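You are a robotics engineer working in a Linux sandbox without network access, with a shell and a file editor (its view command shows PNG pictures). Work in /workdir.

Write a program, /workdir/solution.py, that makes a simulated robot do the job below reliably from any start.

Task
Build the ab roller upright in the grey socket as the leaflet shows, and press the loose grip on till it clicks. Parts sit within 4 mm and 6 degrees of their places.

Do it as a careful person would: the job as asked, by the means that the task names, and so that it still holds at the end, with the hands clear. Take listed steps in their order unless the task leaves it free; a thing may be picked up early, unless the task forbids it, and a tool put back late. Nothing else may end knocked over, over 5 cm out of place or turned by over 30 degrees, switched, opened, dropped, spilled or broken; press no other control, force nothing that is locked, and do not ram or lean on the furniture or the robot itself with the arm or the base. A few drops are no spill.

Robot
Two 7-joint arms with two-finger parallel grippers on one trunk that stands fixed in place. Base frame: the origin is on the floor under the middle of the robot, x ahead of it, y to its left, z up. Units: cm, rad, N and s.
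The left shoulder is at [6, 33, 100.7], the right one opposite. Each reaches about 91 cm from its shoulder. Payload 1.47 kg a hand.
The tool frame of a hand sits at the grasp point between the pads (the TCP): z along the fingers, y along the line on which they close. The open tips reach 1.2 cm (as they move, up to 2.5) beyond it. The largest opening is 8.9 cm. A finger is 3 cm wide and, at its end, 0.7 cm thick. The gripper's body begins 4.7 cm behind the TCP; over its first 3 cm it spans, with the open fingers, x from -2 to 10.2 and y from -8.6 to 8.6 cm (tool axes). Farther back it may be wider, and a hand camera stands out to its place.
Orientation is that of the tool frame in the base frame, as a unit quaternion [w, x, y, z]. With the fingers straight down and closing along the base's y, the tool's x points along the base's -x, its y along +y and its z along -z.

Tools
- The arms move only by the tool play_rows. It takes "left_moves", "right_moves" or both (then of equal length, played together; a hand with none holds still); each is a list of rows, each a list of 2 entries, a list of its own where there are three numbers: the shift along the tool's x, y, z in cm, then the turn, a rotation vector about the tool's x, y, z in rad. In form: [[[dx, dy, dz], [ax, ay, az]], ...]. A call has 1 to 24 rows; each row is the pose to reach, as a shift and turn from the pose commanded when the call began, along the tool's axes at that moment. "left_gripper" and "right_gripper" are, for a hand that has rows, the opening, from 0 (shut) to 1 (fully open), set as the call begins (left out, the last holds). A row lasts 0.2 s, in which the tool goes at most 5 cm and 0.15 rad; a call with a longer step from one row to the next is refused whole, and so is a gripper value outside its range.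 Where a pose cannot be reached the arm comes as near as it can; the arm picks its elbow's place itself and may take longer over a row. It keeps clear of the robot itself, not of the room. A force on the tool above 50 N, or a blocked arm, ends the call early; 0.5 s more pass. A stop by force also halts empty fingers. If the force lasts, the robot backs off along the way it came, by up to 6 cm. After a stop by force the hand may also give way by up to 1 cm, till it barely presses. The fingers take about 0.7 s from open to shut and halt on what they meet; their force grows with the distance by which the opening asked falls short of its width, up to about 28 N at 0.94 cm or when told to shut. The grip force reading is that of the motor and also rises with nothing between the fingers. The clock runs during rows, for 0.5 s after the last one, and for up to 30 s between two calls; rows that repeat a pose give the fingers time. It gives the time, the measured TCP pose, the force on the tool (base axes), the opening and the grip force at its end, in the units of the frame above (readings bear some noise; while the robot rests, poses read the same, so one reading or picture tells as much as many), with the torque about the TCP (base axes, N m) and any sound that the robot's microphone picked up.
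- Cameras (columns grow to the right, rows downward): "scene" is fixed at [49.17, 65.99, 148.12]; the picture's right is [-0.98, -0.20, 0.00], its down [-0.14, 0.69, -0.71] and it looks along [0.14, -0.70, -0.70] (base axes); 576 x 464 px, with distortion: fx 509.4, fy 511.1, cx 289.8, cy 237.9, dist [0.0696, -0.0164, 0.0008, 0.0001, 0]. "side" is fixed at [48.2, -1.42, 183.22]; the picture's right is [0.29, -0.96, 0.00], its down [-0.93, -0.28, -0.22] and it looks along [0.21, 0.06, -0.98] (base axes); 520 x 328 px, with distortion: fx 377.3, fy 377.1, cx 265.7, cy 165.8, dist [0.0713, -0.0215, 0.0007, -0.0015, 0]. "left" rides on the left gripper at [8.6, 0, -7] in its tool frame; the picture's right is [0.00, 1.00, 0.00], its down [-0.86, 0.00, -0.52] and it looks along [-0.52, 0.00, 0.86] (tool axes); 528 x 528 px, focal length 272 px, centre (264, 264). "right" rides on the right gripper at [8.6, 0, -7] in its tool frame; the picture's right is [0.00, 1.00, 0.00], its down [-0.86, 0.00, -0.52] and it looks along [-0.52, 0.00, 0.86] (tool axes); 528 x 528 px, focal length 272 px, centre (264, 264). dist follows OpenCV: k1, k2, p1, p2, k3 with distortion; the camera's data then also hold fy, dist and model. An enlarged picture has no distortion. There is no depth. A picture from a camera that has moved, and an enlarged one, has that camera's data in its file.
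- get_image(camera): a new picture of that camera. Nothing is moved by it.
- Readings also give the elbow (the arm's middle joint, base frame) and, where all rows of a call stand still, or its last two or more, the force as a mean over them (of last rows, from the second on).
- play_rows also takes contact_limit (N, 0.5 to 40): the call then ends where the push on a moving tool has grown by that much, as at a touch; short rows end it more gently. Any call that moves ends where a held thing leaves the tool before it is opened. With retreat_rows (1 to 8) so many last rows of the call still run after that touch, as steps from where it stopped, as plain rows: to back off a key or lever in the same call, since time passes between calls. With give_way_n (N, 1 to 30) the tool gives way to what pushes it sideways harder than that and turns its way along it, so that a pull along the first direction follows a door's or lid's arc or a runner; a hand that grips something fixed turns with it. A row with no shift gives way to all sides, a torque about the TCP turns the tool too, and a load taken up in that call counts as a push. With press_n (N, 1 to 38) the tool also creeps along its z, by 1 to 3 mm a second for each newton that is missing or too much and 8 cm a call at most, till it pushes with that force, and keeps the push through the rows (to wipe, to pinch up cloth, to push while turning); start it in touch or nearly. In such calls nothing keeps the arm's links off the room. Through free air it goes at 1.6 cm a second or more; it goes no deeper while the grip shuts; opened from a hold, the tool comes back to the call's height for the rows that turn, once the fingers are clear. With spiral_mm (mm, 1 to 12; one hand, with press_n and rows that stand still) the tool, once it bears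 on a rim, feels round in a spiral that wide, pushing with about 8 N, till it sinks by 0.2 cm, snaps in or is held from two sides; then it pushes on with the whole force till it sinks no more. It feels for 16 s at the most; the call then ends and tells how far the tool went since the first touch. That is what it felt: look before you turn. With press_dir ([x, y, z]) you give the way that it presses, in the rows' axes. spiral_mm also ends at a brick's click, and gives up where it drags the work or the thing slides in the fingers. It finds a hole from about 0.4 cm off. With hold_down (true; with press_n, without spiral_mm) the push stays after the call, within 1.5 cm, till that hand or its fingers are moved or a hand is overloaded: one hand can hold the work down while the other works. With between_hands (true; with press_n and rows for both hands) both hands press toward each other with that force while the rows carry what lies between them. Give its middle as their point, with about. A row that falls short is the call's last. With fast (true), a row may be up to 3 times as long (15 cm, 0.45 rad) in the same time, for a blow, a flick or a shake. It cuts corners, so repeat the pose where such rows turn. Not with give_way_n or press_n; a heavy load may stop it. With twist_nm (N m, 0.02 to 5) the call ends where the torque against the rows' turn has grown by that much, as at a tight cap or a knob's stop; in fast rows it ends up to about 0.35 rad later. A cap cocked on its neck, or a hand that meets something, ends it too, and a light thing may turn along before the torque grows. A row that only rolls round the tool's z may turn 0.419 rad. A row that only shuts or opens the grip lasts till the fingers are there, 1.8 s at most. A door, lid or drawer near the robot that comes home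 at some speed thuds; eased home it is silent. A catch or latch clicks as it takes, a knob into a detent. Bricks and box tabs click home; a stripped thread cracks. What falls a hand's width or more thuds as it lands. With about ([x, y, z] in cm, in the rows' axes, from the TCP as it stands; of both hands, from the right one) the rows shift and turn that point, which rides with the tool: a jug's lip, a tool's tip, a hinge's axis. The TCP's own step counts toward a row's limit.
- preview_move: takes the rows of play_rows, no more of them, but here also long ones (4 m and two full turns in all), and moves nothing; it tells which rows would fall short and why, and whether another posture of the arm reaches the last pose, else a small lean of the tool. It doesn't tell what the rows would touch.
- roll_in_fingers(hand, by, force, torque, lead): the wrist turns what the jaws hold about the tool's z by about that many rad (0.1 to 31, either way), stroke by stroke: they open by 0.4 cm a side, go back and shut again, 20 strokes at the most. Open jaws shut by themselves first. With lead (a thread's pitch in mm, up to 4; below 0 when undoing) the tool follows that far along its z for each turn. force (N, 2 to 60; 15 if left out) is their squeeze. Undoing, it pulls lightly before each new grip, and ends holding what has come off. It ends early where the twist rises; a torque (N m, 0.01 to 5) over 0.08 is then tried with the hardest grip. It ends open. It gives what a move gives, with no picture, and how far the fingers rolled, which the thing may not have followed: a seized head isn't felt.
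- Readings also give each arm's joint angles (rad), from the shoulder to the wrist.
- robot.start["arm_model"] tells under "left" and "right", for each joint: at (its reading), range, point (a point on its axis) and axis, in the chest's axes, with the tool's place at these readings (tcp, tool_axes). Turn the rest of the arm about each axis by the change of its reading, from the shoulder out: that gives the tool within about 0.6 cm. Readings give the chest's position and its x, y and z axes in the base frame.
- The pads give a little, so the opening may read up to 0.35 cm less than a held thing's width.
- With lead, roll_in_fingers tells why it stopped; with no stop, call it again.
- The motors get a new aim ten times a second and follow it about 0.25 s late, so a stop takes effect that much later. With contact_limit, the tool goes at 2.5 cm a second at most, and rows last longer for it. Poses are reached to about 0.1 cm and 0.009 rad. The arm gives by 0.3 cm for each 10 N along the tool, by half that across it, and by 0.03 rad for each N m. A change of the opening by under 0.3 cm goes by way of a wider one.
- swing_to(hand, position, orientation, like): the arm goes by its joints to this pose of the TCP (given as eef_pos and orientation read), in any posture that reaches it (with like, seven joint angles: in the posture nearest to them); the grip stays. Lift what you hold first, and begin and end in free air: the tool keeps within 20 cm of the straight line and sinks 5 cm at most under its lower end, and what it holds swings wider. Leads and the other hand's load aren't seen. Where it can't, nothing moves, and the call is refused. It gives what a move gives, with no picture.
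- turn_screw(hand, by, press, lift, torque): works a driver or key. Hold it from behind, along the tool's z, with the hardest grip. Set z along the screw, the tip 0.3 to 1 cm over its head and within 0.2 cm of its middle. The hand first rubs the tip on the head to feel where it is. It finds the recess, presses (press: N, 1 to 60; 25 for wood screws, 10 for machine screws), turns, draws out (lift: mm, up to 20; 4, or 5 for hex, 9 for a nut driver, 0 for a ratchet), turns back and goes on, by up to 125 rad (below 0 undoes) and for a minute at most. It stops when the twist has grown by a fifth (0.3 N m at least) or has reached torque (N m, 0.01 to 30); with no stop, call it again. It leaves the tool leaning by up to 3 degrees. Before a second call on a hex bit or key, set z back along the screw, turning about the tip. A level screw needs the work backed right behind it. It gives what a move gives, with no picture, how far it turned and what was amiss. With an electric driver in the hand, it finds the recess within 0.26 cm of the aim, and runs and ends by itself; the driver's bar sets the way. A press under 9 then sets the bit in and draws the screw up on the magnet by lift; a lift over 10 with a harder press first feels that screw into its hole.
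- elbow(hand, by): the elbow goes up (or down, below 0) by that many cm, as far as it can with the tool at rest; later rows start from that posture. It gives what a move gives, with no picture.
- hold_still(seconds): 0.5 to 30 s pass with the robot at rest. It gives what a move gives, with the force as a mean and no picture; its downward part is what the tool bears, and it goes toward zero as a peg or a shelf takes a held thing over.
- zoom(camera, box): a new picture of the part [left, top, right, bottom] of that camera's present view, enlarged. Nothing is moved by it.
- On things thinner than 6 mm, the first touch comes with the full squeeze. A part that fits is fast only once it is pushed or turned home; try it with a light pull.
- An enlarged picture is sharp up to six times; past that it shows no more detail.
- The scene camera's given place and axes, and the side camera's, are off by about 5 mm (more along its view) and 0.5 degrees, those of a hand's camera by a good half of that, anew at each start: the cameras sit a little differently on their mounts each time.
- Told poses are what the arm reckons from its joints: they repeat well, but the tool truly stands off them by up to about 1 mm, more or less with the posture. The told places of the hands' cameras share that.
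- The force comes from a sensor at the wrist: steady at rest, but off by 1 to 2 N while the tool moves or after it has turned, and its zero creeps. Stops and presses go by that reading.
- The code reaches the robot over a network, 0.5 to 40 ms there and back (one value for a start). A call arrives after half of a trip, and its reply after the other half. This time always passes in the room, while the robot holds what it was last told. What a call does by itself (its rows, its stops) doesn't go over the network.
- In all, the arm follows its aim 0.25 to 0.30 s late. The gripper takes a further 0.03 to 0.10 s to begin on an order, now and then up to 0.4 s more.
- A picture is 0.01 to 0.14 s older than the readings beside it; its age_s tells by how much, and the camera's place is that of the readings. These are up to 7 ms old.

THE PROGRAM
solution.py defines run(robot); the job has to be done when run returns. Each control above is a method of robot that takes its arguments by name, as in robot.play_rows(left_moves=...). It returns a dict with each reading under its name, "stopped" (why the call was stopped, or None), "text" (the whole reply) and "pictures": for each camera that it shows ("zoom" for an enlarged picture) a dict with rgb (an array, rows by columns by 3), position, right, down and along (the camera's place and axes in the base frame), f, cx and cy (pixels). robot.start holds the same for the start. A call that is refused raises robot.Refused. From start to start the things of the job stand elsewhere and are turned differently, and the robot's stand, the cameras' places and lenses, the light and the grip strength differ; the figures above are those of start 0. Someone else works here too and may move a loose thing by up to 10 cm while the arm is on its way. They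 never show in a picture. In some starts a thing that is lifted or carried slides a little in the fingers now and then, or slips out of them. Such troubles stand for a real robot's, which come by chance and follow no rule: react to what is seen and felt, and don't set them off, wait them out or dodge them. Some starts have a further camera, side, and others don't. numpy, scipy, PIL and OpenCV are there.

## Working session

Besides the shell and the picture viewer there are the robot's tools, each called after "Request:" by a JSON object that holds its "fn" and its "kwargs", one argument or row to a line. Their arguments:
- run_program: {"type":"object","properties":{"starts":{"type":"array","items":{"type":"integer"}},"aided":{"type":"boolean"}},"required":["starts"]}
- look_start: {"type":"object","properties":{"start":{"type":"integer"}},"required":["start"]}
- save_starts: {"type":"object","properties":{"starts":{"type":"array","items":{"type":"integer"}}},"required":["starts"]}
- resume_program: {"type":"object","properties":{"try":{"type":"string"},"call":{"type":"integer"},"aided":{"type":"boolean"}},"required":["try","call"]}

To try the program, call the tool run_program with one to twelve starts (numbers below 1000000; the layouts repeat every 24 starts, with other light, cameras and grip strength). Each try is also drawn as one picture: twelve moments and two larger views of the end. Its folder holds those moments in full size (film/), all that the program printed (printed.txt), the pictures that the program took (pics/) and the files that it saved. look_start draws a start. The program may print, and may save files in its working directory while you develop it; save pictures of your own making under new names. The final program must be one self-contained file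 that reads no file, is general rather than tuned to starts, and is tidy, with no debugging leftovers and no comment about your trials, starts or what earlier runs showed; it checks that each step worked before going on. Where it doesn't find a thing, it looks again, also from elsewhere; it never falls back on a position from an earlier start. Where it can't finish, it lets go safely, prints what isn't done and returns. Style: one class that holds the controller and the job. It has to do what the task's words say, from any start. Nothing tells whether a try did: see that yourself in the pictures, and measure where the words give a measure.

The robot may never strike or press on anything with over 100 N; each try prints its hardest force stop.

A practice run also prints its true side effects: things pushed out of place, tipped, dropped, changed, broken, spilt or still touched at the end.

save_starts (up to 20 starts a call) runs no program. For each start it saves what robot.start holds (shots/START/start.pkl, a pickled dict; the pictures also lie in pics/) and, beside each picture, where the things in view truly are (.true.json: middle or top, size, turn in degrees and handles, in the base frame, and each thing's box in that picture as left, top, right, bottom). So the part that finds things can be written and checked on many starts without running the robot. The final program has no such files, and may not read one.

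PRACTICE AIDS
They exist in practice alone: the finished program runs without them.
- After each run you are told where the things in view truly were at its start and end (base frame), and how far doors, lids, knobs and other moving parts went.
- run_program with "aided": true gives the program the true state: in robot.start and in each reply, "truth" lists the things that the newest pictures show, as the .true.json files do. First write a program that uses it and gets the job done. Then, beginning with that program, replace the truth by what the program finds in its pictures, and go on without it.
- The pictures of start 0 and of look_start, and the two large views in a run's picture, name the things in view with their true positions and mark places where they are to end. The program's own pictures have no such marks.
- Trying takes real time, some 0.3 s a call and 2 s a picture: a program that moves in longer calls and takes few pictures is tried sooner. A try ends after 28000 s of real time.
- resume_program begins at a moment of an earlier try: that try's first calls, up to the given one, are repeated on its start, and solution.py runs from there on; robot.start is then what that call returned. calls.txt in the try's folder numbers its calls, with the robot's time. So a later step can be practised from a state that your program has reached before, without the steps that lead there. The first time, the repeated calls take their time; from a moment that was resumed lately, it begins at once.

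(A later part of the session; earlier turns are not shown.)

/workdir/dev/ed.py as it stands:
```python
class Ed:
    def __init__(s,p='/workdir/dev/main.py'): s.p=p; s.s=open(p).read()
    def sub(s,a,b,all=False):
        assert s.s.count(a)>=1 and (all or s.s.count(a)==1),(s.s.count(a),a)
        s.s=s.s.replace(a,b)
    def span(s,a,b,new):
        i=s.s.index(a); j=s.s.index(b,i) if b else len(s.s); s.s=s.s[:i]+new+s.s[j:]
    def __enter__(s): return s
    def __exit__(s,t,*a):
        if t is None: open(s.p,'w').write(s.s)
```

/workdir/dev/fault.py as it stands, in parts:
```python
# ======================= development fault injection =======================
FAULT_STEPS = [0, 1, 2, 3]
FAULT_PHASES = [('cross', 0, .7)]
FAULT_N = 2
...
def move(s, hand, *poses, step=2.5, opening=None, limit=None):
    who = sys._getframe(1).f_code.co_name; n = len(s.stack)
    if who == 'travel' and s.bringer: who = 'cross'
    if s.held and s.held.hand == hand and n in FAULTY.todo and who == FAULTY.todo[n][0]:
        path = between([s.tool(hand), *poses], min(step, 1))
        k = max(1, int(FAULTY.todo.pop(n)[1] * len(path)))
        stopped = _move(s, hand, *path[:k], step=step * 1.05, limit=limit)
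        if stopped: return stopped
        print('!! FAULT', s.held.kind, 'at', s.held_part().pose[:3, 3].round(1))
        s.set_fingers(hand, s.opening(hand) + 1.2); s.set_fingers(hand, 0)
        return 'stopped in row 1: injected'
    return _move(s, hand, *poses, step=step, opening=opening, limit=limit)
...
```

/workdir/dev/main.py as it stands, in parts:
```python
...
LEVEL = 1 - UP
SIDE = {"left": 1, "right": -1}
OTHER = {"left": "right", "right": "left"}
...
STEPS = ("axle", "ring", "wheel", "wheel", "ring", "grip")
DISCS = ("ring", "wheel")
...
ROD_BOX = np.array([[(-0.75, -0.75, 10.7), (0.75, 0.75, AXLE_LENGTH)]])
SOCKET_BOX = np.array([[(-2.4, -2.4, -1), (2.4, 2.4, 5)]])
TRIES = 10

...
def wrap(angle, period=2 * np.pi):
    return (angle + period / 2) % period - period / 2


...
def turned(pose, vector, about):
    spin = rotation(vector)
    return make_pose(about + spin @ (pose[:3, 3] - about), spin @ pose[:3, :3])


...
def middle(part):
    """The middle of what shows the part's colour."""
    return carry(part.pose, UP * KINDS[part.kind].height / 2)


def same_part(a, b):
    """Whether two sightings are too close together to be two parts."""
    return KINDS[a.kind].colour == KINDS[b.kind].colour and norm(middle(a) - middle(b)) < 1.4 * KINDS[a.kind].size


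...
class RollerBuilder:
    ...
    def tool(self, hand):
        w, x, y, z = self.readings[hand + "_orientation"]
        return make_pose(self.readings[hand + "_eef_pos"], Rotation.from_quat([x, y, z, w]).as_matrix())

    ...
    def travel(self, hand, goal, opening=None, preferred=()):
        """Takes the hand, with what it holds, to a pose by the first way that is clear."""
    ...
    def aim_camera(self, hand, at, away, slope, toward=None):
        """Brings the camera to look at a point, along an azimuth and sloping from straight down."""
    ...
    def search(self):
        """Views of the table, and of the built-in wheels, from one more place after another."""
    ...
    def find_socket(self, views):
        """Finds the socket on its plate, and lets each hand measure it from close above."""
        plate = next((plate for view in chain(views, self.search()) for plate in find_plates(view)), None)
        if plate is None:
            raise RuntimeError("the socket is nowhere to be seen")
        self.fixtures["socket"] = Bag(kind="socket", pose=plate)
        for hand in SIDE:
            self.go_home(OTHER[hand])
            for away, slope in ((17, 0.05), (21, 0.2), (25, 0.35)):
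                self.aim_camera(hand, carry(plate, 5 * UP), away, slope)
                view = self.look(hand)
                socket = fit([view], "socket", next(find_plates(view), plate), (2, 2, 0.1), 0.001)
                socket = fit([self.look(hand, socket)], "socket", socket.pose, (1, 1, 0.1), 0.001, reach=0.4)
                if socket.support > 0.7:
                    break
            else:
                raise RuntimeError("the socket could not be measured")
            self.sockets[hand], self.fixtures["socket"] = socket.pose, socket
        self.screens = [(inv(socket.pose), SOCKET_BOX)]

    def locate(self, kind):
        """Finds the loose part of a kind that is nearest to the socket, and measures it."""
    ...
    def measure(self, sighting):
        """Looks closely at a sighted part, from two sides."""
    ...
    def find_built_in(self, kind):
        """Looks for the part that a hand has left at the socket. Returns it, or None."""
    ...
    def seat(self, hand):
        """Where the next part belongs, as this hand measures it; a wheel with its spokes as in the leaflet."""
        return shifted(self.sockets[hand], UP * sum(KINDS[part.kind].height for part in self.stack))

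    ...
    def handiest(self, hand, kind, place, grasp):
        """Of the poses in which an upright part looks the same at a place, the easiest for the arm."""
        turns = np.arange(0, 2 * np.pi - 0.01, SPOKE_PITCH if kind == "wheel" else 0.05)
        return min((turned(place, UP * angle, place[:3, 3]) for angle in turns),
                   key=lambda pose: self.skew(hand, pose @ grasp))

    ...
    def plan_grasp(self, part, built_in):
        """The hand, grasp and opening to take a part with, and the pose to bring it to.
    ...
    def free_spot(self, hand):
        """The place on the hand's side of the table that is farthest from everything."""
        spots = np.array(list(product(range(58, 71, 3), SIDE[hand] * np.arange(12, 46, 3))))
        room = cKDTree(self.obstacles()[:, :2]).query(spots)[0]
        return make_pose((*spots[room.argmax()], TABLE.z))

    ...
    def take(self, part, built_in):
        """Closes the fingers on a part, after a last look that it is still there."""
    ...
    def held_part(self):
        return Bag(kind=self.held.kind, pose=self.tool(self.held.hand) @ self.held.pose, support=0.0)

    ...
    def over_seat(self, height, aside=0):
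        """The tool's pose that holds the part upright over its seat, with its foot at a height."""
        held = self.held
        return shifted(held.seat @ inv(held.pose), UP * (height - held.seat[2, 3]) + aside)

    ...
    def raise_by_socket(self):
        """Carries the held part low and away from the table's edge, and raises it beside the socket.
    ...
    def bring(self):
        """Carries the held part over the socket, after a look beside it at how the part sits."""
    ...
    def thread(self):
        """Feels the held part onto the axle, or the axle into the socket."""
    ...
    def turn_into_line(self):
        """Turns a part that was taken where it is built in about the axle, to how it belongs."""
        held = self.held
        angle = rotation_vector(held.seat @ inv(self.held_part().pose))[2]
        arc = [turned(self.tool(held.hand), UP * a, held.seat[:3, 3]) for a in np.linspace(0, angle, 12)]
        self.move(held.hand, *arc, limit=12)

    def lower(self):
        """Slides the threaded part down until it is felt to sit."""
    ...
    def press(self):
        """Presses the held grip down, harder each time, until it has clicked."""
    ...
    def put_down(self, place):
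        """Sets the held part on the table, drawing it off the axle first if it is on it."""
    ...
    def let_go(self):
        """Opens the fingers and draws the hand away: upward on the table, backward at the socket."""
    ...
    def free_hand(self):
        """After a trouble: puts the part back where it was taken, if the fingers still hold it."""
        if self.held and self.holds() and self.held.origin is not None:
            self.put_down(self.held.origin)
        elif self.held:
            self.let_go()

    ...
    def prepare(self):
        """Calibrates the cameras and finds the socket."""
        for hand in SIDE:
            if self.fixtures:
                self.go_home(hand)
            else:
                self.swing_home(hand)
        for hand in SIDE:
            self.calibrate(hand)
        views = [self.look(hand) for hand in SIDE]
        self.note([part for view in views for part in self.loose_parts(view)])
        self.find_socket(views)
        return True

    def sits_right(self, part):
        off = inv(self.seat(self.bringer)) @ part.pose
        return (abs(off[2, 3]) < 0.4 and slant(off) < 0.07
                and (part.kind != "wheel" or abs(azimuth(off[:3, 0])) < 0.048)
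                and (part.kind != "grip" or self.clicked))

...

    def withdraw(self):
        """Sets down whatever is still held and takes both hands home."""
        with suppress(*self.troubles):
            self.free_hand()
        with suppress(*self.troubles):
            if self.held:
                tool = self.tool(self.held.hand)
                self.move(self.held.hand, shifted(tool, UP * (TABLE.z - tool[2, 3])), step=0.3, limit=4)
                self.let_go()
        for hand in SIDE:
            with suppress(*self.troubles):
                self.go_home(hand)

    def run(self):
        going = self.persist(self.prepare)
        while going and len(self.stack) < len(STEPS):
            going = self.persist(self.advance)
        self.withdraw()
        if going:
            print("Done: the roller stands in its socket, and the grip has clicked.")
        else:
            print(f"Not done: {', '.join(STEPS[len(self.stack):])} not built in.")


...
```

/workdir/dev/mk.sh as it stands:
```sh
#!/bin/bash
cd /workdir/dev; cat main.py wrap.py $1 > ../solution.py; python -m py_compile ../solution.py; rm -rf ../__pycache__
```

```bash
cd /workdir && cat >> dev/sum.py <<'EOF'
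    J=np.array([eval(m) for m in re.findall(r' J (\[.*?\])',open(d+'/printed.txt').read())])
    if len(J): print('      max|j3,j5,j7|',np.abs(J[:,[2,4,6]]).max(0),'unwinds',open(d+'/printed.txt').read().count('<unwind'), re.findall(r'sits wheel.*spin (\S+) sup \S+ (\[.*\])',open(d+'/printed.txt').read()))
EOF
python dev/sum.py 019; grep -n -B3 -A3 "<unwind" runs/019_start46/printed.txt | grep "#" | cut -c1-150 | sed 's/ F \[[^]]*\] / /' | head -30
```

```text
019_start43 | !! FAULT ring at [ 73.7 -13.7 105. ] | !! FAULT wheel at [ 72.4   7.6 105. ] | !! sits not wheel [-0.02  0.07 -0.29] slant 1.7 spin 3.5 sup 0.59 [9, -1] | !! sits not wheel [ 0.04 -0.02 -0.02] slant 0.6 spin -4.0 sup 0.95 [9, -5] | Done
      max|j3,j5,j7| [2.2 2.5 2.4] unwinds 64 [('-0.5', '[-1]'), ('-1.0', '[9, -1]')]
019_start44 | !! FAULT axle at [66.  -1.8 84. ] | T:left hand did not arrive (stopped in row 1: injected). | #51 axle put_down STOP in row 17 (left) | #74 axle take STOP in row 17 (left) | T:fingers met something above the axle. | #88 axle take STOP in row 17 (left) | T:fingers met something above the axle. | !! FAULT ring at [ 74.  -14.9 105. ] | T:ring lies where no hand can take it. | T:ring lies where no hand can take it. | Not done: ring, wheel, wheel, ring, grip not built in.
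      max|j3,j5,j7| [2.6 3.1 3.1] unwinds 37 []
019_start45 | !! FAULT ring at [ 74.6 -16.7 105. ] | !! FAULT wheel at [ 75.1 -20.3 105. ] | T:ring is no longer where it was. | Done
      max|j3,j5,j7| [2.2 2.4 2.4] unwinds 39 [('0.5', '[0]'), ('0.5', '[0, -1]')]
019_start46 | T:ring is no longer where it was. | !! FAULT ring at [ 73.7 -14.2 105. ] | !! FAULT wheel at [ 73.7  16.7 104.8] | Done
      max|j3,j5,j7| [2.2 2.5 2.4] unwinds 30 [('-0.5', '[0]'), ('-0.5', '[0, 0]')]
019_start47 | !! FAULT axle at [68.9  1.2 83.9] | !! FAULT wheel at [ 74.2 -17.7 105.1] | Done
      max|j3,j5,j7| [2.2 2.6 2.6] unwinds 29 [('-1.0', '[-1]'), ('-0.0', '[-1, 0]')]
019_start48 | !! FAULT axle at [66.4  1.  84. ] | T:left hand did not arrive (stopped in row 1: injected). | #44 axle SLIP at [61.51, 8.6, 90.61] | #81 axle slid [ 0.1 -0.   0.4] tilt 3 in travel<raise_by_socket<bring | T:wheel is not in the fingers. | #202 wheel SLIP at [74.38, 21.2, 82.1] | #217 wheel SLIP at [74.5, 21.12, 82.2] | !! FAULT wheel at [ 72.3   4.8 105.1] | #325 grip SLIP at [67.05, -28.15, 86.13] | Done
      max|j3,j5,j7| [2.2 2.6 2.6] unwinds 58 [('-0.0', '[0]'), ('0.5', '[0, 1]')]
6-#5 11.4 calibrate<prepare r [60.0, -32.93, 102.93] J [0.2, -0.2, -0.2, 2.3, 0.1, 0.3, -0.2] w 8.89 0.0   
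8:#9 13.1 swing<unwind<travel r [59.98, -32.96, 102.94] J [0.1, -0.2, -0.1, 2.3, 0.2, 0.3, -0.2] w 8.89 0.0   
9-#10 15.1 travel<go_home<find_socket r [43.95, -28.98, 106.99] J [0.0, -0.8, 0.1, 2.7, 0.1, 0.6, -0.1] w 8.89 0.0   
10:#11 16.1 swing<unwind<travel l [60.0, 33.03, 102.9] J [0.0, -0.2, -0.0, 2.3, 0.2, 0.3, -0.3] w 8.89 0.0   
11-#12 19.4 travel<aim_camera<find_socket l [65.63, 0.02, 87.66] J [0.4, 0.6, 0.2, 1.7, -0.2, 0.5, 0.1] w 8.89 0.1   
12:#13 20.3 swing<unwind<travel l [65.63, 0.02, 87.67] J [0.5, 0.6, 0.0, 1.7, -0.0, 0.5, 0.0] w 8.89 0.1   
15-#16 24.1 travel<go_home<find_socket l [44.02, 28.95, 107.06] J [0.3, -0.8, -0.2, 2.7, -0.3, 0.6, 0.2] w 8.89 0.0   
16:#17 25.2 swing<unwind<travel l [44.01, 28.97, 107.04] J [0.1, -0.8, 0.0, 2.7, 0.0, 0.6, 0.0] w 8.89 0.0   
17-#18 28.7 travel<aim_camera<find_socket r [65.29, -5.38, 87.71] J [0.1, 0.5, 0.3, 1.8, -0.3, 0.5, 0.2] w 8.89 0.0   
18:#19 29.8 swing<unwind<travel r [65.31, -5.41, 87.76] J [0.4, 0.5, 0.0, 1.8, 0.0, 0.5, -0.0] w 8.89 0.1   
22-#22 33.4 travel<go_home<survey r [43.88, -28.89, 106.98] J [0.2, -0.8, -0.1, 2.7, -0.2, 0.6, 0.2] w 8.89 0.1   
23:#23 34.4 swing<unwind<travel r [43.87, -28.86, 106.97] J [0.1, -0.8, 0.0, 2.7, -0.0, 0.6, 0.0] w 8.89 0.1   
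25-#26 37.0 travel<aim_camera<measure l [47.21, 22.64, 92.52] J [0.2, -0.3, 0.1, 2.6, 0.0, 0.5, -0.0] w 8.89 0.1   
26-#28 38.9 travel<aim_camera<measure l [42.42, 23.98, 87.52] J [0.3, -0.3, -0.0, 3.1, 0.1, -0.4, -0.1] w 8.89 0.0   
29-#30 43.2 travel<take l [53.11, 13.21, 83.65] J [0.4, 0.5, 0.2, 1.8, -0.5, 1.2, -0.7] w 4.99 0.1   
30:#31 44.2 swing<unwind<travel l [53.07, 13.18, 83.67] J [0.5, 0.5, -0.0, 1.8, -0.4, 1.1, -0.8] w 4.99 0.1   
32-#33 47.7 take l [53.12, 13.25, 78.05] J [0.5, 0.6, -0.0, 1.8, -0.4, 1.0, -0.7] w 4.99 0.0   
33-#34 49.4 set_fingers<take l [53.11, 13.25, 78.06] J [0.5, 0.6, -0.0, 1.8, -0.4, 1.0, -0.7] w 1.56 27.6   
35-#36 53.4 travel<raise_by_socket<bring l [63.96, 13.16, 83.05] J [0.5, 0.8, -0.0, 1.2, -0.3, 1.3, -0.9] w 1.56 28.3 IN [-0.2 -0.1
36-#37 55.8 travel<raise_by_socket<bring l [60.92, -1.93, 83.03] J [0.7, 1.0, 0.0, 0.8, -0.4, 1.5, -0.9] w 1.56 28.0 IN [-0.2 -0.  
37-#38 60.1 travel<raise_by_socket<bring l [60.11, 0.56, 97.35] J [0.2, 0.3, 0.4, 2.3, 0.2, -0.7, -0.3] w 1.56 28.3 IN [-0.1 -0.   
38:#39 61.3 swing<unwind<travel l [60.14, 0.53, 97.3] J [0.6, 0.3, -0.0, 2.3, 0.1, -0.7, -0.0] w 1.56 27.8 IN [-0.  -0.1  0.7] tilt
39-#40 64.4 travel<aim_camera<bring r [62.58, -20.67, 88.57] J [2.3, -0.8, -2.2, 2.4, -0.3, -0.9, -0.6] w 8.89 0.0 IN [-0.1 -0.1  0
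41-#42 66.7 travel<bring l [70.44, -5.61, 97.23] J [0.6, 0.6, -0.0, 1.8, 0.1, -0.4, -0.0] w 1.56 28.1 IN [-0.  -0.   0.7] tilt 0  
57-#55 89.5 travel<go_home<survey l [44.01, 29.17, 106.95] J [-0.0, -0.8, 0.1, 2.7, 0.2, 0.6, -0.1] w 8.89 0.0   
58:#56 90.4 swing<unwind<travel l [43.99, 29.19, 106.95] J [0.1, -0.8, 0.0, 2.7, 0.0, 0.6, -0.0] w 8.89 0.0   
60-#59 93.5 travel<aim_camera<measure r [47.33, -15.57, 86.04] J [0.3, -0.1, 0.1, 2.6, 0.0, 0.3, -0.0] w 8.89 0.0   
61-#61 95.2 travel<aim_camera<measure r [44.26, -17.1, 81.05] J [0.5, 0.2, -0.1, 2.9, -0.0, -0.7, 0.0] w 8.89 0.0   
68-#65 100.0 travel<go_home<survey r [44.05, -29.06, 107.15] J [-0.0, -0.8, 0.1, 2.7, 0.2, 0.6, -0.1] w 5.19 0.0   
69-#66 101.7 set_fingers<go_home<survey r [44.02, -29.06, 107.03] J [-0.0, -0.8, 0.1, 2.7, 0.2, 0.6, -0.1] w 8.89 0.1   
```

```bash
cd /workdir && cat > dev/wind.py <<'EOF'
import sys,re,glob,numpy as np,collections
C=collections.defaultdict(list)
for d in sorted(sum((glob.glob(f'/workdir/runs/{a}*') for a in sys.argv[1:]),[])):
    prev={};cur=None
    for l in open(d+'/printed.txt'):
        if l.startswith('====='): cur=l.split()[1]
        m=re.search(r' J (\[.*?\])',l)
        if m:
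            j=np.array(eval(m[1])); h=l.split()[3]; w=np.abs(j[[2,4]]).max()
            if w>1.2 and prev.get(h,0)<=1.2: C[cur,l.split()[2],h].append((d[-2:],l.split()[0],re.search(r'\[.*?\]',l)[0],m[1]))
            prev[h]=w
for k,v in C.items(): print(k,len(v),*v[0])
EOF
python dev/wind.py 019; grep -n -A22 "FAULT wheel" runs/019_start43/printed.txt | cut -c1-200 | sed 's/ F \[.*\] w / w /' | grep -v unwind
```

```text
('axle', 'travel<aim_camera<bring', 'r') 9 43 #41 [62.44, -20.94, 88.46] [2.3, -0.9, -2.2, 2.5, -0.3, -0.9, -0.6]
('ring', 'travel<go_home<survey', 'r') 4 43 #103 [43.95, -28.86, 107.08] [1.1, -0.5, -0.5, 2.2, 2.5, -0.9, -2.4]
('grip', 'travel<aim_camera<bring', 'l') 5 43 #315 [62.54, 8.05, 109.82] [2.1, -0.4, -1.7, 2.3, -0.2, -0.4, -0.3]
('axle', 'travel<go_home<survey', 'l') 3 44 #62 [43.91, 29.07, 106.94] [-0.7, -0.5, 0.5, 2.2, -2.6, -0.8, 2.6]
('axle', 'travel<raise_by_socket<bring', 'l') 1 44 #105 [61.42, 2.14, 97.41] [0.6, 0.2, -0.1, 2.1, 3.1, 0.5, -3.1]
('axle', 'travel<aim_camera<find_built_in', 'l') 1 48 #53 [61.12, 13.25, 91.14] [-0.9, 0.9, 1.3, 2.5, 0.2, -0.7, -1.0]
220:!! FAULT wheel at [ 72.4   7.6 105. ]
221-#184 280.5 set_fingers<travel<bring l [70.54, 14.44, 108.26] w 3.01 0.2 IN [-12.7  20.2  15.4] tilt 0  
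222-#185 282.2 set_fingers<travel<bring l [70.54, 14.44, 108.26] w 0.0 21.9 IN [-12.7  20.2  15.4] tilt 0  
223-Trouble: the wheel is not in the fingers.
224-===== wheel 3
225-#186 284.0 set_fingers<let_go<free_hand l [70.54, 14.44, 108.26] w 3.6 0.0 IN [-12.7  20.2  15.4] tilt 0  
226-#187 285.9 let_go<free_hand l [70.5, 14.42, 114.26] w 3.6 0.1   
227-#188 288.2 travel<aim_camera<find_built_in l [65.92, -3.34, 109.93] w 8.87 0.0   
229-   fit find_built_in wheel pic 190 [70.84 -6.22 88.58] z [-0.33 -0.34 57.3 ] yaw -90 sup 0.31 err [-0.16 -0.32  0.08] tilt 0 yaw -9.0
230-#191 290.3 travel<aim_camera<find_built_in l [65.98, -3.23, 112.91] w 8.87 0.0   
231-   fit find_built_in wheel pic 192 [70.85 -6.23 89.17] z [-0.02 -0.2  57.3 ] yaw -90 sup 0.32 err [-0.15 -0.33  0.67] tilt 0 yaw -9.0
232-#193 291.8 travel<aim_camera<find_built_in l [63.56, 2.93, 113.77] w 8.87 0.1   
233-   fit find_built_in wheel pic 194 [70.86 -6.23 87.94] z [-1.68  0.22 57.27] yaw -90 sup 0.46 err [-0.14 -0.33 -0.56] tilt 0 yaw -9.0
234-#195 295.0 travel<go_home<survey l [43.96, 28.96, 107.09] w 8.87 0.1   
235-   survey ring [ 59.73 -28.39  74.5 ] 1.00; grip [ 57.98 -38.85  79.08] 1.00; wheel [69.94 30.15 75.5 ] 0.97; wheel [68.09 -7.68 92.49] 0.48
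236-#198 298.4 travel<aim_camera<measure l [64.22, 30.45, 93.03] w 8.87 0.1   
238-#201 301.1 travel<aim_camera<measure l [58.57, 30.59, 87.54] w 8.87 0.0   
239-   fit fit_disc wheel pic 202 [69.9  29.95 75.5 ] z [ 0.  -0.  57.3] yaw 0 sup 0.94 err [ 0.   -0.25 -0.  ] tilt 0 yaw -119.0
240-   measured wheel [69.9  29.95 75.5 ] z [ 0.  -0.  57.3] yaw 24 sup 0.94 err [ 0.   -0.25 -0.  ] tilt 0 yaw -119.0
241-#203 303.4 travel<take l [70.21, 22.74, 81.39] w 3.6 0.0   
```

```bash
cd /workdir && PYTHONPATH=dev python -B - <<'EOF'
from ed import Ed
with Ed() as e:
    e.sub('''            facing += np.clip(wrap(toward - facing) * np.sin(slope + flatter) / 2, -0.45, 0.45)
''','')
    e.sub('''                      if part.support > 0.45 and 2 < norm((middle(part) - middle(wheel)) * LEVEL) < 9]''',
'''                      if part.support > (0.7 if part.kind == "wheel" else 0.45)
                      and 2 < norm((middle(part) - middle(wheel)) * LEVEL) < 9]''')
    e.sub('''        """Finds the loose part of a kind that is nearest to the socket, and measures it."""''','''        """Finds the nearest loose part of a kind that a hand can take, and returns the plan for it."""''')
    e.sub('''                    return self.measure(sighting)
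        raise RuntimeError(f"no loose {kind} is to be seen")''','''                    return self.plan_grasp(self.measure(sighting), built_in=False)
        raise RuntimeError(f"no loose {kind} is to be seen where a hand can take it")''')
    e.sub("plan = Bag(hand=hand, grasp=grasp, opening=opening, out=out, seat=seat)","plan = Bag(part=part, built_in=built_in, hand=hand, grasp=grasp, opening=opening, out=out, seat=seat)")
    e.sub('''    def take(self, part, built_in):''','''    def take(self, plan):''')
    e.sub('''        plan = self.plan_grasp(part, built_in)
        hand, pose = plan.hand, part.pose @ plan.grasp
''','''        part, built_in, hand, pose = plan.part, plan.built_in, plan.hand, plan.part.pose @ plan.grasp
''')
    e.span('''        held = self.held
        hand, entry = held.hand, self.entry(held.hand)
        self.raise_by_socket()''','    def thread(self):','''        held = self.held
        hand, entry = held.hand, self.entry(held.hand)
        self.raise_by_socket()
        self.watch(middle(self.held_part()), 30)
        self.see_held()
        self.watch(np.r_[held.seat[:2, 3], entry + 4], 25)
        self.bringer = hand
        self.travel(hand, self.over_seat(entry + 3.5))
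        self.see_held()

''')
    e.sub('''    def see_held(self):''','''    def watch(self, at, away):
        """Lets the other hand look on from the side, if the held part is too long for its own hand's camera."""
        if self.held.kind not in DISCS:
            self.aim_camera(OTHER[self.held.hand], at, away, 0.95, 0.9 * SIDE[self.held.hand])

    def see_held(self):''')
    e.span('''        if part:
            self.loose = [other for other in self.loose if not same_part(part, other)] + [part]
            self.take(part, built_in=True)''','''            held = self.held
            if held.seat is None''','''        if part:
            self.loose = [other for other in self.loose if not same_part(part, other)] + [part]
            self.take(self.plan_grasp(part, built_in=True))
            self.bringer = self.held.hand
            self.turn_into_line()
        elif self.bringer and self.stack and self.stack[-1].kind == "wheel" and self.wheel_was_turned():
            return False
        else:
            self.bringer, self.clicked = None, False
            self.take(self.locate(kind))
''')
    e.sub('''    def advance(self):''','''    def wheel_was_turned(self):
        """Looks again at the wheel on top, which a falling part may have turned. If so, its step is open again."""
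        wheel = self.stack.pop()
        with suppress(RuntimeError):
            now = self.find_built_in("wheel")
            if now and not self.sits_right(now):
                self.loose.append(now)
                return True
        self.stack.append(wheel)
        return False

    def advance(self):''')
EOF
grep -n "def find_built_in" -A16 dev/main.py; grep -n "def let_go" -A18 dev/main.py
```

```text
924:    def find_built_in(self, kind):
925-        """Looks for the part that a hand has left at the socket. Returns it, or None."""
926-        hand = self.bringer
927-        expected = Bag(kind=kind, pose=self.seat(hand))
928-        self.go_home(OTHER[hand])
929-        for farther, aside in ((0, 0), (3, 0.5), (6, -0.5)):
930-            self.aim_camera(hand, middle(expected), 20 + KINDS[kind].size + farther,
931-                            0.0 if kind == "wheel" else 0.85, self.bearing(hand, middle(expected)) + aside)
932-            view = self.look(hand, expected)
933-            part = fit([view], kind, expected.pose, (0.02, 0.02, 2), 0.02, reach=1.2)
934-            if part.support > 0.55 and part.pose[2, 3] > expected.pose[2, 3] - 1:
935-                return with_upper_spokes(view, part, self.stack[-1]) if kind == "wheel" else part
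936-        return None
937-
938-    # ------------------------------------------------------------ planning a grasp
939-
940-    def seat(self, hand):
1213:    def let_go(self):
1214-        """Opens the fingers and draws the hand away: upward on the table, backward at the socket."""
1215-        hand, part = self.held.hand, self.held_part()
1216-        self.set_fingers(hand, max(KINDS[part.kind].opening, self.opening(hand)))
1217-        self.held, tool = None, self.tool(hand)
1218-        if surface(part)[:, 2].min() < TABLE.z + 3:
1219-            self.loose.append(part)
1220-        if self.bringer:
1221-            self.loose.append(Bag(kind=part.kind, pose=self.seat(hand), support=0.0))
1222-        if norm((part.pose - self.seat(hand))[:2, 3]) < 2.5:
1223-            clear = shifted(tool, UP * (4.0 if part.kind == "wheel" else 0.8))
1224-            self.move(hand, clear, shifted(clear, 2 * UP - 7 * unit(tool[:3, 2] * LEVEL)), step=1.0)
1225-        else:
1226-            self.move(hand, shifted(tool, 6 * UP), step=1.0)
1227-
1228-    def free_hand(self):
1229-        """After a trouble: puts the part back where it was taken, if the fingers still hold it."""
1230-        if self.held and self.holds() and self.held.origin is not None:
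1231-            self.put_down(self.held.origin)
```

```bash
cd /workdir && PYTHONPATH=dev python -B - <<'EOF'
from ed import Ed
with Ed() as e:
    e.sub('''        self.find_socket(views)
        return True
''','''        self.find_socket(views)
''')
    e.span('    def advance(self):','    def withdraw(self):','''    def advance(self):
        """Takes the next step one stage on: builds its part in, or checks it and puts it right."""
        kind = STEPS[len(self.stack)]
        self.free_hand()
        part = self.find_built_in(kind) if self.bringer else None
        if part and self.sits_right(part):
            self.stack.append(part)
            self.screens[1:] = [(inv(self.sockets[self.bringer]), ROD_BOX)]
            self.bringer = None
            return
        if part:
            self.loose = [other for other in self.loose if not same_part(part, other)] + [part]
            self.take(self.plan_grasp(part, built_in=True))
            self.bringer = self.held.hand
            self.turn_into_line()
        else:
            if self.bringer and self.top_wheel_has_turned():
                return
            self.bringer, self.clicked = None, False
            self.take(self.locate(kind))
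            held = self.held
            if held.seat is None:
                self.put_down(self.handiest(held.hand, kind, self.free_spot(held.hand), inv(held.pose)))
                return
            self.bring()
            self.thread()
        self.lower()
        if kind == "grip":
            self.press()
        self.let_go()

    def persist(self, stage, done):
        """Repeats a stage until it is done. Returns whether it is."""
        for _ in range(TRIES):
            try:
                stage()
            except self.troubles as trouble:
                print(f"Trouble: {trouble}.")
            if done():
                return True
        return False

''')
    e.span('    def wheel_was_turned(self):','        with suppress(RuntimeError):\n            now =','''    def top_wheel_has_turned(self):
        """Looks whether a falling part has turned a wheel on top of the stack. If so, its step is open again."""
        if not self.stack or self.stack[-1].kind != "wheel":
            return False
        wheel = self.stack.pop()
''')
    e.span('''        going = self.persist(self.prepare)''','''        self.withdraw()''','''        going = self.persist(self.prepare, lambda: len(self.sockets) == len(SIDE))
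        for step in range(len(STEPS)):
            going = going and self.persist(self.advance, lambda: len(self.stack) > step)
''')
    e.sub("TRIES = 10","TRIES = 12")
    e.sub('''                raise RuntimeError("the socket could not be measured")
            self.sockets[hand], self.fixtures["socket"] = socket.pose, socket
''','''                raise RuntimeError("the socket could not be measured")
            self.sockets[hand], self.fixtures["socket"] = socket.pose, socket
''')
with Ed('dev/fault.py') as e:
    e.sub("[('cross', 0, .7)]","[('cross', 0, 1), ('rise', 0.2, 1)]")
    e.sub("    if who == 'travel' and s.bringer: who = 'cross'\n","    if who == 'travel' and s.bringer: who = 'cross'\n    elif who == 'travel' and poses[-1][2, 3] > s.tool(hand)[2, 3] + 10: who = 'rise'\n")
    e.sub("FAULT_STEPS = [0, 1, 2, 3]","FAULT_STEPS = [1, 2, 3, 3, 4, 5, 5]")
EOF
dev/mk.sh fault.py
```

```text
(no output)
```

Request:
{"fn": "run_program", "kwargs": {
  "starts": [49,50,51,52,53,54],
  "aided": true
}}

```text
start 49: the program ran to its end; ended at 512 s after 331 calls; force stops 0; side effects: none; picture: runs/020_start49/film.png
truly, at the start (base frame, cm): roller axle middle [54.4, 20.5, 77.5], turned -13.0 degrees; spacer ring middle [62.2, -10.2, 74.5], turned -34.0 degrees; roller wheel middle [75.3, 25.6, 75.5], turned -161.0 degrees; roller wheel middle [72.9, -27.5, 75.5], turned -5.0 degrees; spacer ring middle [57.5, -30.2, 74.5], turned -62.0 degrees; roller grip middle [54.2, -42.6, 79.2], turned -71.0 degrees; axle rest middle [54.9, 22.4, 75.7], turned -103.0 degrees
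truly, at the end (base frame, cm): roller axle middle [71.0, -6.0, 88.5], turned -22.0 degrees; spacer ring middle [71.0, -6.0, 86.5], turned -33.0 degrees; roller wheel middle [71.0, -6.0, 91.5], turned -162.0 degrees; roller wheel middle [71.0, -6.0, 88.5], turned -18.0 degrees; spacer ring middle [71.0, -6.0, 93.5], turned -55.0 degrees; roller grip middle [71.0, -6.0, 99.3], turned -21.0 degrees; axle rest middle [54.9, 22.5, 75.7], turned -103.0 degrees
                                                                                                                                                                                                                                                                                                                                                                                                                                                                                                                                                                                                                                                                                                                                                                                                                                                                                                                                                                                                                                                                                                                                                                                                                                                                                                                                                                                                                                                                                                                                                                                                                                                                                                                                                                                                                                                                                                                                                                                                                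                                                                                                                                                                                                                                                                                                                                                                                                                                                                                                                                                                                end

start 50: the program ran to its end; ended at 3094 s after 1681 calls; force stops 0; side effects: none; picture: runs/020_start50/film.png
truly, at the start (base frame, cm): roller axle middle [57.6, 25.0, 77.5], turned -10.0 degrees; spacer ring middle [61.7, -9.2, 74.5], turned -94.0 degrees; roller wheel middle [75.3, 24.3, 75.5], turned -148.0 degrees; roller wheel middle [75.9, -32.9, 75.5], turned -11.0 degrees; spacer ring middle [61.0, -19.7, 74.5], turned -9.0 degrees; roller grip middle [62.3, -40.4, 79.2], turned -87.0 degrees; axle rest middle [58.0, 27.0, 75.7], turned -100.0 degrees
truly, at the end (base frame, cm): roller axle middle [71.0, -6.1, 88.5], turned -20.0 degrees; spacer ring middle [71.0, -6.0, 93.5], turned -83.0 degrees; roller wheel middle [71.0, -6.0, 91.5], turned -163.0 degrees; roller wheel middle [71.0, -6.0, 88.5], turned -18.0 degrees; spacer ring middle [71.0, -6.0, 86.5], turned 4.0 degrees; roller grip middle [78.7, -16.1, 75.8], turned -16.0 degrees; axle rest middle [57.9, 27.0, 75.7], turned -100.0 degrees
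                                                                                                                                                                                                                                                                                                                                                                                                                                                                                                                                                                                                                                                                                                                                                                                                                                                                                                                                                                                                                                                                                                                                                                                                                                                                                                                                                                                                                                                                                                                                                                                                                                                                                                                                                                                                                                                                                                                                                                                                                                                                                                                                                                                                                                                                                                                                                                                                                                                                                                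                                                                                                end

start 51: the program ran to its end; ended at 638 s after 401 calls; force stops 0; side effects: none; picture: runs/020_start51/film.png
truly, at the start (base frame, cm): roller axle middle [56.2, 15.1, 77.5], turned 6.0 degrees; spacer ring middle [53.8, -22.3, 74.5], turned -73.0 degrees; roller wheel middle [73.1, 20.7, 75.5], turned -127.0 degrees; roller wheel middle [73.7, -26.6, 75.5], turned -25.0 degrees; spacer ring middle [54.2, -30.0, 74.5], turned -34.0 degrees; roller grip middle [54.7, -42.6, 79.2], turned -63.0 degrees; axle rest middle [56.0, 17.1, 75.7], turned -84.0 degrees
truly, at the end (base frame, cm): roller axle middle [71.0, -6.0, 88.5], turned -26.0 degrees; spacer ring middle [71.0, -6.0, 93.5], turned -113.0 degrees; roller wheel middle [70.9, -6.0, 91.5], turned -162.0 degrees; roller wheel middle [71.0, -6.0, 88.5], turned -18.0 degrees; spacer ring middle [70.9, -6.0, 86.5], turned -21.0 degrees; roller grip middle [71.0, -6.0, 99.3], turned -30.0 degrees; axle rest middle [56.0, 17.1, 75.7], turned -84.0 degrees
                                                                                                                                                                                                                                                                                                                                                                                                                                                                                                                                                                                                                                                                                                                                                                                                                                                                                                                                                                                                                                                                                                                                                                                                                                                                            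                                                                                                                                                                                                                                                                                                                                                                                                                                                                                                                                                                                                                                                                                                                                                                                                                                                                                                                                                                                                                                                                                                                                                                                                                                                                                                                    end

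start 52: the program ran to its end; ended at 360 s after 213 calls; force stops 0; side effects: none; picture: runs/020_start52/film.png
truly, at the start (base frame, cm): roller axle middle [54.9, 13.3, 77.5], turned 8.0 degrees; spacer ring middle [54.2, -21.5, 74.5], turned -53.0 degrees; roller wheel middle [74.6, 17.1, 75.5], turned -114.0 degrees; roller wheel middle [75.9, -26.4, 75.5], turned -23.0 degrees; spacer ring middle [54.7, -30.8, 74.5], turned -42.0 degrees; roller grip middle [58.0, -37.9, 79.2], turned -84.0 degrees; axle rest middle [54.7, 15.3, 75.7], turned -82.0 degrees
truly, at the end (base frame, cm): roller axle middle [71.0, -6.1, 88.5], turned -27.0 degrees; spacer ring middle [66.5, -15.7, 74.5], turned -56.0 degrees; roller wheel middle [74.6, 17.1, 75.5], turned -114.0 degrees; roller wheel middle [75.9, -26.4, 75.5], turned -23.0 degrees; spacer ring middle [54.7, -30.8, 74.5], turned -42.0 degrees; roller grip middle [58.1, -37.8, 79.2], turned -88.0 degrees; axle rest middle [54.7, 15.3, 75.7], turned -82.0 degrees
                                                                                                                                                                                                                                                                                                                                                                                                                                                                                                                                                                                                                                                                                                                                                                                                                                                                                                                                                                                                                                                                                                                                                                                                                                                                                                                                                                              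                                                                                                                                                                                                                                                                                                                                                                                                                                                                                                                                                                                                                                                                                                                                                                                                                                                                                                                                                                                                                                                                                                                                                                                                                  end

start 53: the program ran to its end; ended at 662 s after 442 calls; force stops 0; side effects: none; picture: runs/020_start53/film.png
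truly, at the start (base frame, cm): roller axle middle [57.7, 9.9, 77.5], turned -4.0 degrees; spacer ring middle [54.4, -15.7, 74.5], turned -36.0 degrees; roller wheel middle [76.3, 25.3, 75.5], turned -142.0 degrees; roller wheel middle [77.3, -27.3, 75.5], turned -38.0 degrees; spacer ring middle [61.4, -23.0, 74.5], turned -56.0 degrees; roller grip middle [62.6, -45.7, 79.2], turned -90.0 degrees; axle rest middle [57.9, 12.0, 75.7], turned -94.0 degrees
truly, at the end (base frame, cm): roller axle middle [71.0, -6.0, 88.5], turned -24.0 degrees; spacer ring middle [71.0, -6.1, 86.5], turned -33.0 degrees; roller wheel middle [71.0, -6.1, 91.5], turned -161.0 degrees; roller wheel middle [71.0, -6.0, 88.5], turned -19.0 degrees; spacer ring middle [71.0, -6.0, 93.5], turned -49.0 degrees; roller grip middle [71.0, -6.0, 99.3], turned -83.0 degrees; axle rest middle [57.7, 12.1, 75.7], turned -93.0 degrees
                                                                                                                                                                                                                                                                                                                                                                                                                                                                                                                                                                                                                                                                                                                                                                                                                                                                                                                                                                                                                                                                                                                                                                                                                                                                                                                                                                                                                                                                                                                              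                                                                                                                                                                                                                                                                                                                                                                                                                                                                                                                                                                                                                                                                                                                                                                                                                                                                                                                                                                                                                                                                  end

start 54: the program ran to its end; ended at 993 s after 642 calls; force stops 0; side effects: none; picture: runs/020_start54/film.png
truly, at the start (base frame, cm): roller axle middle [56.7, 14.0, 77.5], turned -21.0 degrees; spacer ring middle [55.9, -23.6, 74.5], turned -92.0 degrees; roller wheel middle [76.9, 22.5, 75.5], turned -162.0 degrees; roller wheel middle [77.6, -33.9, 75.5], turned -20.0 degrees; spacer ring middle [61.1, -32.1, 74.5], turned -37.0 degrees; roller grip middle [52.9, -43.2, 79.2], turned -115.0 degrees; axle rest middle [57.5, 15.9, 75.7], turned -111.0 degrees
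truly, at the end (base frame, cm): roller axle middle [71.0, -6.0, 88.5], turned -27.0 degrees; spacer ring middle [71.0, -6.0, 86.5], turned -84.0 degrees; roller wheel middle [71.0, -6.0, 88.5], turned -161.0 degrees; roller wheel middle [85.7, -7.1, 75.5], turned 74.0 degrees; spacer ring middle [61.1, -32.1, 74.5], turned -37.0 degrees; roller grip middle [52.9, -43.2, 79.2], turned -115.0 degrees; axle rest middle [57.4, 15.9, 75.7], turned -111.0 degrees
                                                                                                                                                                                                                                                                                                                                                                                                                                                                                                                                                                                                                                                                                                                                                                                                                                                                                                                                                                                                                                                                                                                                                                                                                                                                                                                                                                                                                                                                                                                                                                                                                                                                                                                                                                                                                                                                                                                                                                                                              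                                                                                                                                                                                                                                                                                                                                                                                                                                                                                                                                                                                  end
```

```bash
cd /workdir && python dev/sum.py 020 | cut -c1-900; python dev/wind.py 020
```

```text
020_start49 | #46 axle thread STOP in row 10 (left) | !! FAULT ring at [ 75.3 -18.8 105.2] | !! FAULT grip at [ 76.2 -21.2 105.3] | Done
      max|j3,j5,j7| [1.7 2.2 1.7] unwinds 77 [('0.5', '[1]'), ('0.0', '[1, 0]'), ('0.5', '[1, 0]')]
020_start50 | T:ring is no longer where it was. | !! FAULT ring at [ 73.6 -17.7  99.2] | #103 ring SLIP at [73.85, -17.83, 107.57] | #155 wheel SLIP at [60.23, -14.42, 82.16] | #241 ring SLIP at [75.03, -22.36, 104.44] | #259 ring SLIP at [71.07, -22.98, 92.56] | #306 grip SLIP at [75.95, -22.49, 112.2] | Trouble: no loose grip is to be seen where a hand can take it. | Trouble: no loose grip is to be seen where a hand can take it. | Not done: grip not built in.
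      max|j3,j5,j7| [1.3 1.1 2.1] unwinds 269 [('-0.0', '[0]'), ('-0.5', '[0, -1]')]
020_start51 | #45 axle thread STOP in row 12 (left) | !! FAULT ring at [ 74.3 -15.8 104.9] | #102 ring put_down STOP in row 23 (right) | !! FAULT wheel at [ 68.2 -23.9  90.1] | #204 wheel SLIP at [72.33, 13.62, 82.17] | #263 ring SLIP at [72.51, -33.01, 95.41] | #282 ring SLIP at [71.18, -22.88, 92.46] | #301 ring SLIP at [75.43, -22.7, 107.71] | Done
      max|j3,j5,j7| [2.6 2.6 2.6] unwinds 73 [('0.0', '[0]'), ('-0.0', '[0, 0]')]
020_start52 | !! FAULT ring at [ 66.6 -16.4  84.3] | #84 ring travel STOP in row 4 (right hand): the arm was blocked (for | T:right hand did not arrive (stopped in row 4 (right hand): the arm was blocked (forearm on somethi | #96 ring travel STOP in row 5 (right hand): the arm was blocked (for | T:right hand did not arrive (stopped in row 5 (right hand): the arm was blocked (forearm on somethi | #109 ring take STOP in row 7 (right)  EXTRA {'stop | T:fingers met something above the ring. | T:right hand did not arrive (it fell short). | T:right hand did not arrive (it fell short). | T:fingers met something above the ring. | Not done: ring, wheel, wheel, ring, grip not built in.
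      max|j3,j5,j7| [0.6 2.5 2.5] unwinds 12 []
020_start53 | #45 axle thread STOP in row 12 (left) | !! FAULT wheel at [ 71.9   4.4 104.9] | !! FAULT grip at [ 76.2 -21.4 105.1] | #351 grip SLIP at [72.28, -12.17, 112.16] | Done
      max|j3,j5,j7| [2.1 2.9 2.8] unwinds 158 [('-1.5', '[-1]'), ('-1.0', '[-1]'), ('-0.0', '[-1, 0]')]
020_start54 | #67 ring SLIP at [54.9, -23.88, 81.62] | #85 ring SLIP at [74.01, -17.79, 107.6] | T:wheel is no longer where it was. | #142 wheel SLIP at [76.47, 29.68, 82.08] | !! FAULT wheel at [ 72.5 -25.8 104.9] | !! measure the right camera finds no place to look from | !! measure the right camera finds no place to look from | Trouble: no loose wheel is to be seen where a hand can take it. | Trouble: no loose wheel is to be seen where a hand can take it. | Not done: wheel, ring, grip not built in.
      max|j3,j5,j7| [0.6 0.5 1.3] unwinds 101 [('1.0', '[1]'), ('0.5', '[1]')]
('grip', 'travel<aim_camera<watch', 'l') 1 49 #312 [62.26, -6.39, 117.49] [-1.3, -0.6, 1.7, 1.8, 1.9, 0.3, -1.4]
('ring', 'travel<take', 'r') 13 50 #230 [75.26, -17.06, 78.9] [-0.8, 1.6, 1.3, 1.6, -0.9, 0.4, -0.8]
('ring', 'travel<go_home<survey', 'r') 2 51 #266 [44.0, -29.06, 106.99] [2.6, 1.0, -2.6, 2.6, 0.8, 0.8, -0.6]
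('grip', 'travel<aim_camera<find_built_in', 'r') 1 53 #283 [56.02, -12.18, 105.79] [-0.2, -0.2, 0.6, 2.2, 2.9, 0.1, -2.8]
('grip', 'travel<take', 'r') 1 53 #383 [74.6, -19.08, 88.2] [2.4, -1.0, -2.1, 2.0, -0.0, -0.3, -1.0]
```

```bash
cd /workdir && f() { awk -v a=$2 -v b=$3 '/^#/{n=substr($1,2)+0} n>=a&&n<=b' runs/$1/printed.txt | sed 's/ F \[[^]]*\] / /; s/EXTRA {.stops so far.*//; s/travel</t</; s/raise_by_socket/raise/' | cut -c1-${4:-190}; }; declare -f f > dev/f.sh; f 020_start52 76 88 260; echo; f 020_start52 108 111; echo; f 020_start53 333 351 | grep -v unwind
```

```text
#76 116.6 set_fingers<go_home<survey r [44.06, -29.18, 106.97] J [0.2, -0.8, -0.1, 2.7, -0.1, 0.6, 0.0] w 8.88 0.2   
   survey ring [ 66.34 -15.77  74.5 ] 1.00; ring [ 54.61 -30.82  74.5 ] 1.00; grip [ 58.   -38.02  79.09] 1.00; wheel [ 75.83 -26.45  75.5 ] 0.97; wheel [74.57 17.41 75.5 ] 0.96
#79 120.2 t<aim_camera<measure r [60.86, -17.35, 85.88] J [0.3, 0.3, 0.0, 2.1, -0.0, 0.4, 0.0] w 8.88 0.0   
#81 122.5 t<aim_camera<measure r [57.81, -18.26, 81.07] J [0.3, 0.4, -0.0, 2.5, -0.0, -0.5, 0.0] w 8.88 0.0   
   fit fit_disc ring pic 82 [ 66.43 -15.73  74.5 ] z [ 0.   0.  57.3] yaw -0 sup 1.00 err [-0.07 -0.03 -0.  ] tilt 0 yaw -56.0
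   measured ring [ 66.43 -15.73  74.5 ] z [ 0.   0.  57.3] yaw -0 sup 1.00 err [-0.07 -0.03 -0.  ] tilt 0 yaw -56.0
#83 126.8 t<take r [65.79, -16.44, 85.13] J [-0.4, 0.8, 0.4, 1.9, -1.4, -0.6, 0.5] w 4.64 0.2   
#84 128.1 t<take r [66.03, -16.49, 80.22] J [-0.4, 0.9, 0.3, 1.9, -1.4, -0.6, 0.4] w 4.64 0.1  STOP in row 4 (right hand): the arm was blocked (forearm on somet EXTRA {'the right forearm leant on something, up to 16 N': '', 'stops so far': 1}
Trouble: the right hand did not arrive (stopped in row 4 (right hand): the arm was blocked (forearm on something outside); the commanded pose is now the measured one).
===== ring 1
#85 131.6 t<go_home<survey r [43.96, -28.92, 106.93] J [-0.9, -0.5, 0.6, 2.2, -2.5, -0.9, 2.5] w 4.64 0.1   EXTRA {'the right forearm leant on something, up to 8 N': '', 'stops so far': 1}
#86 135.7 swing<swing_home<go_home r [44.0, -28.97, 106.97] J [0.1, -0.8, 0.0, 2.7, 0.0, 0.6, 0.0] w 4.64 0.1   
#87 137.4 set_fingers<go_home<survey r [44.0, -28.97, 106.97] J [0.1, -0.8, 0.0, 2.7, 0.0, 0.6, 0.0] w 8.88 0.1   
   survey ring [ 66.31 -15.75  74.5 ] 1.00; ring [ 54.56 -30.8   74.5 ] 1.00; grip [ 57.95 -37.99  79.09] 1.00; wheel [ 75.76 -26.43  75.5 ] 0.97; wheel [74.58 17.4  75.5 ] 0.96

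#109 171.9 take r [65.82, -16.56, 77.36] J [-0.4, 1.0, 0.3, 1.9, -1.3, -0.6, 0.3] w 4.6 0.0  STOP in row 7 (right hand): touch; the  
#110 172.9 take r [65.84, -16.47, 79.65] J [-0.4, 0.9, 0.4, 1.9, -1.3, -0.6, 0.3] w 4.6 0.1   
Trouble: the fingers met something above the ring.
===== ring 1
#111 176.3 t<go_home<survey r [43.93, -29.08, 106.87] J [-0.9, -0.5, 0.6, 2.2, -2.4, -0.9, 2.4] w 4.6 0.0   

#342 507.1 t<aim_camera<watch l [61.82, 8.42, 109.63] J [0.9, 0.0, -0.5, 2.4, -0.0, -0.5, 0.0] w 8.89 0.0 IN [-1.4 -0.1  1.4] tilt 0  
#351 519.2 t<bring r [72.28, -12.17, 112.16] J [0.2, 0.2, 0.1, 1.9, -0.1, -0.1, 0.1] w 0.0 15.1 IN [-29.1   7.1  15.5] tilt 0 STOP in row 7 (right hand): the held thing left the tool; the co
Trouble: the grip is not in the fingers.
===== grip 5
```

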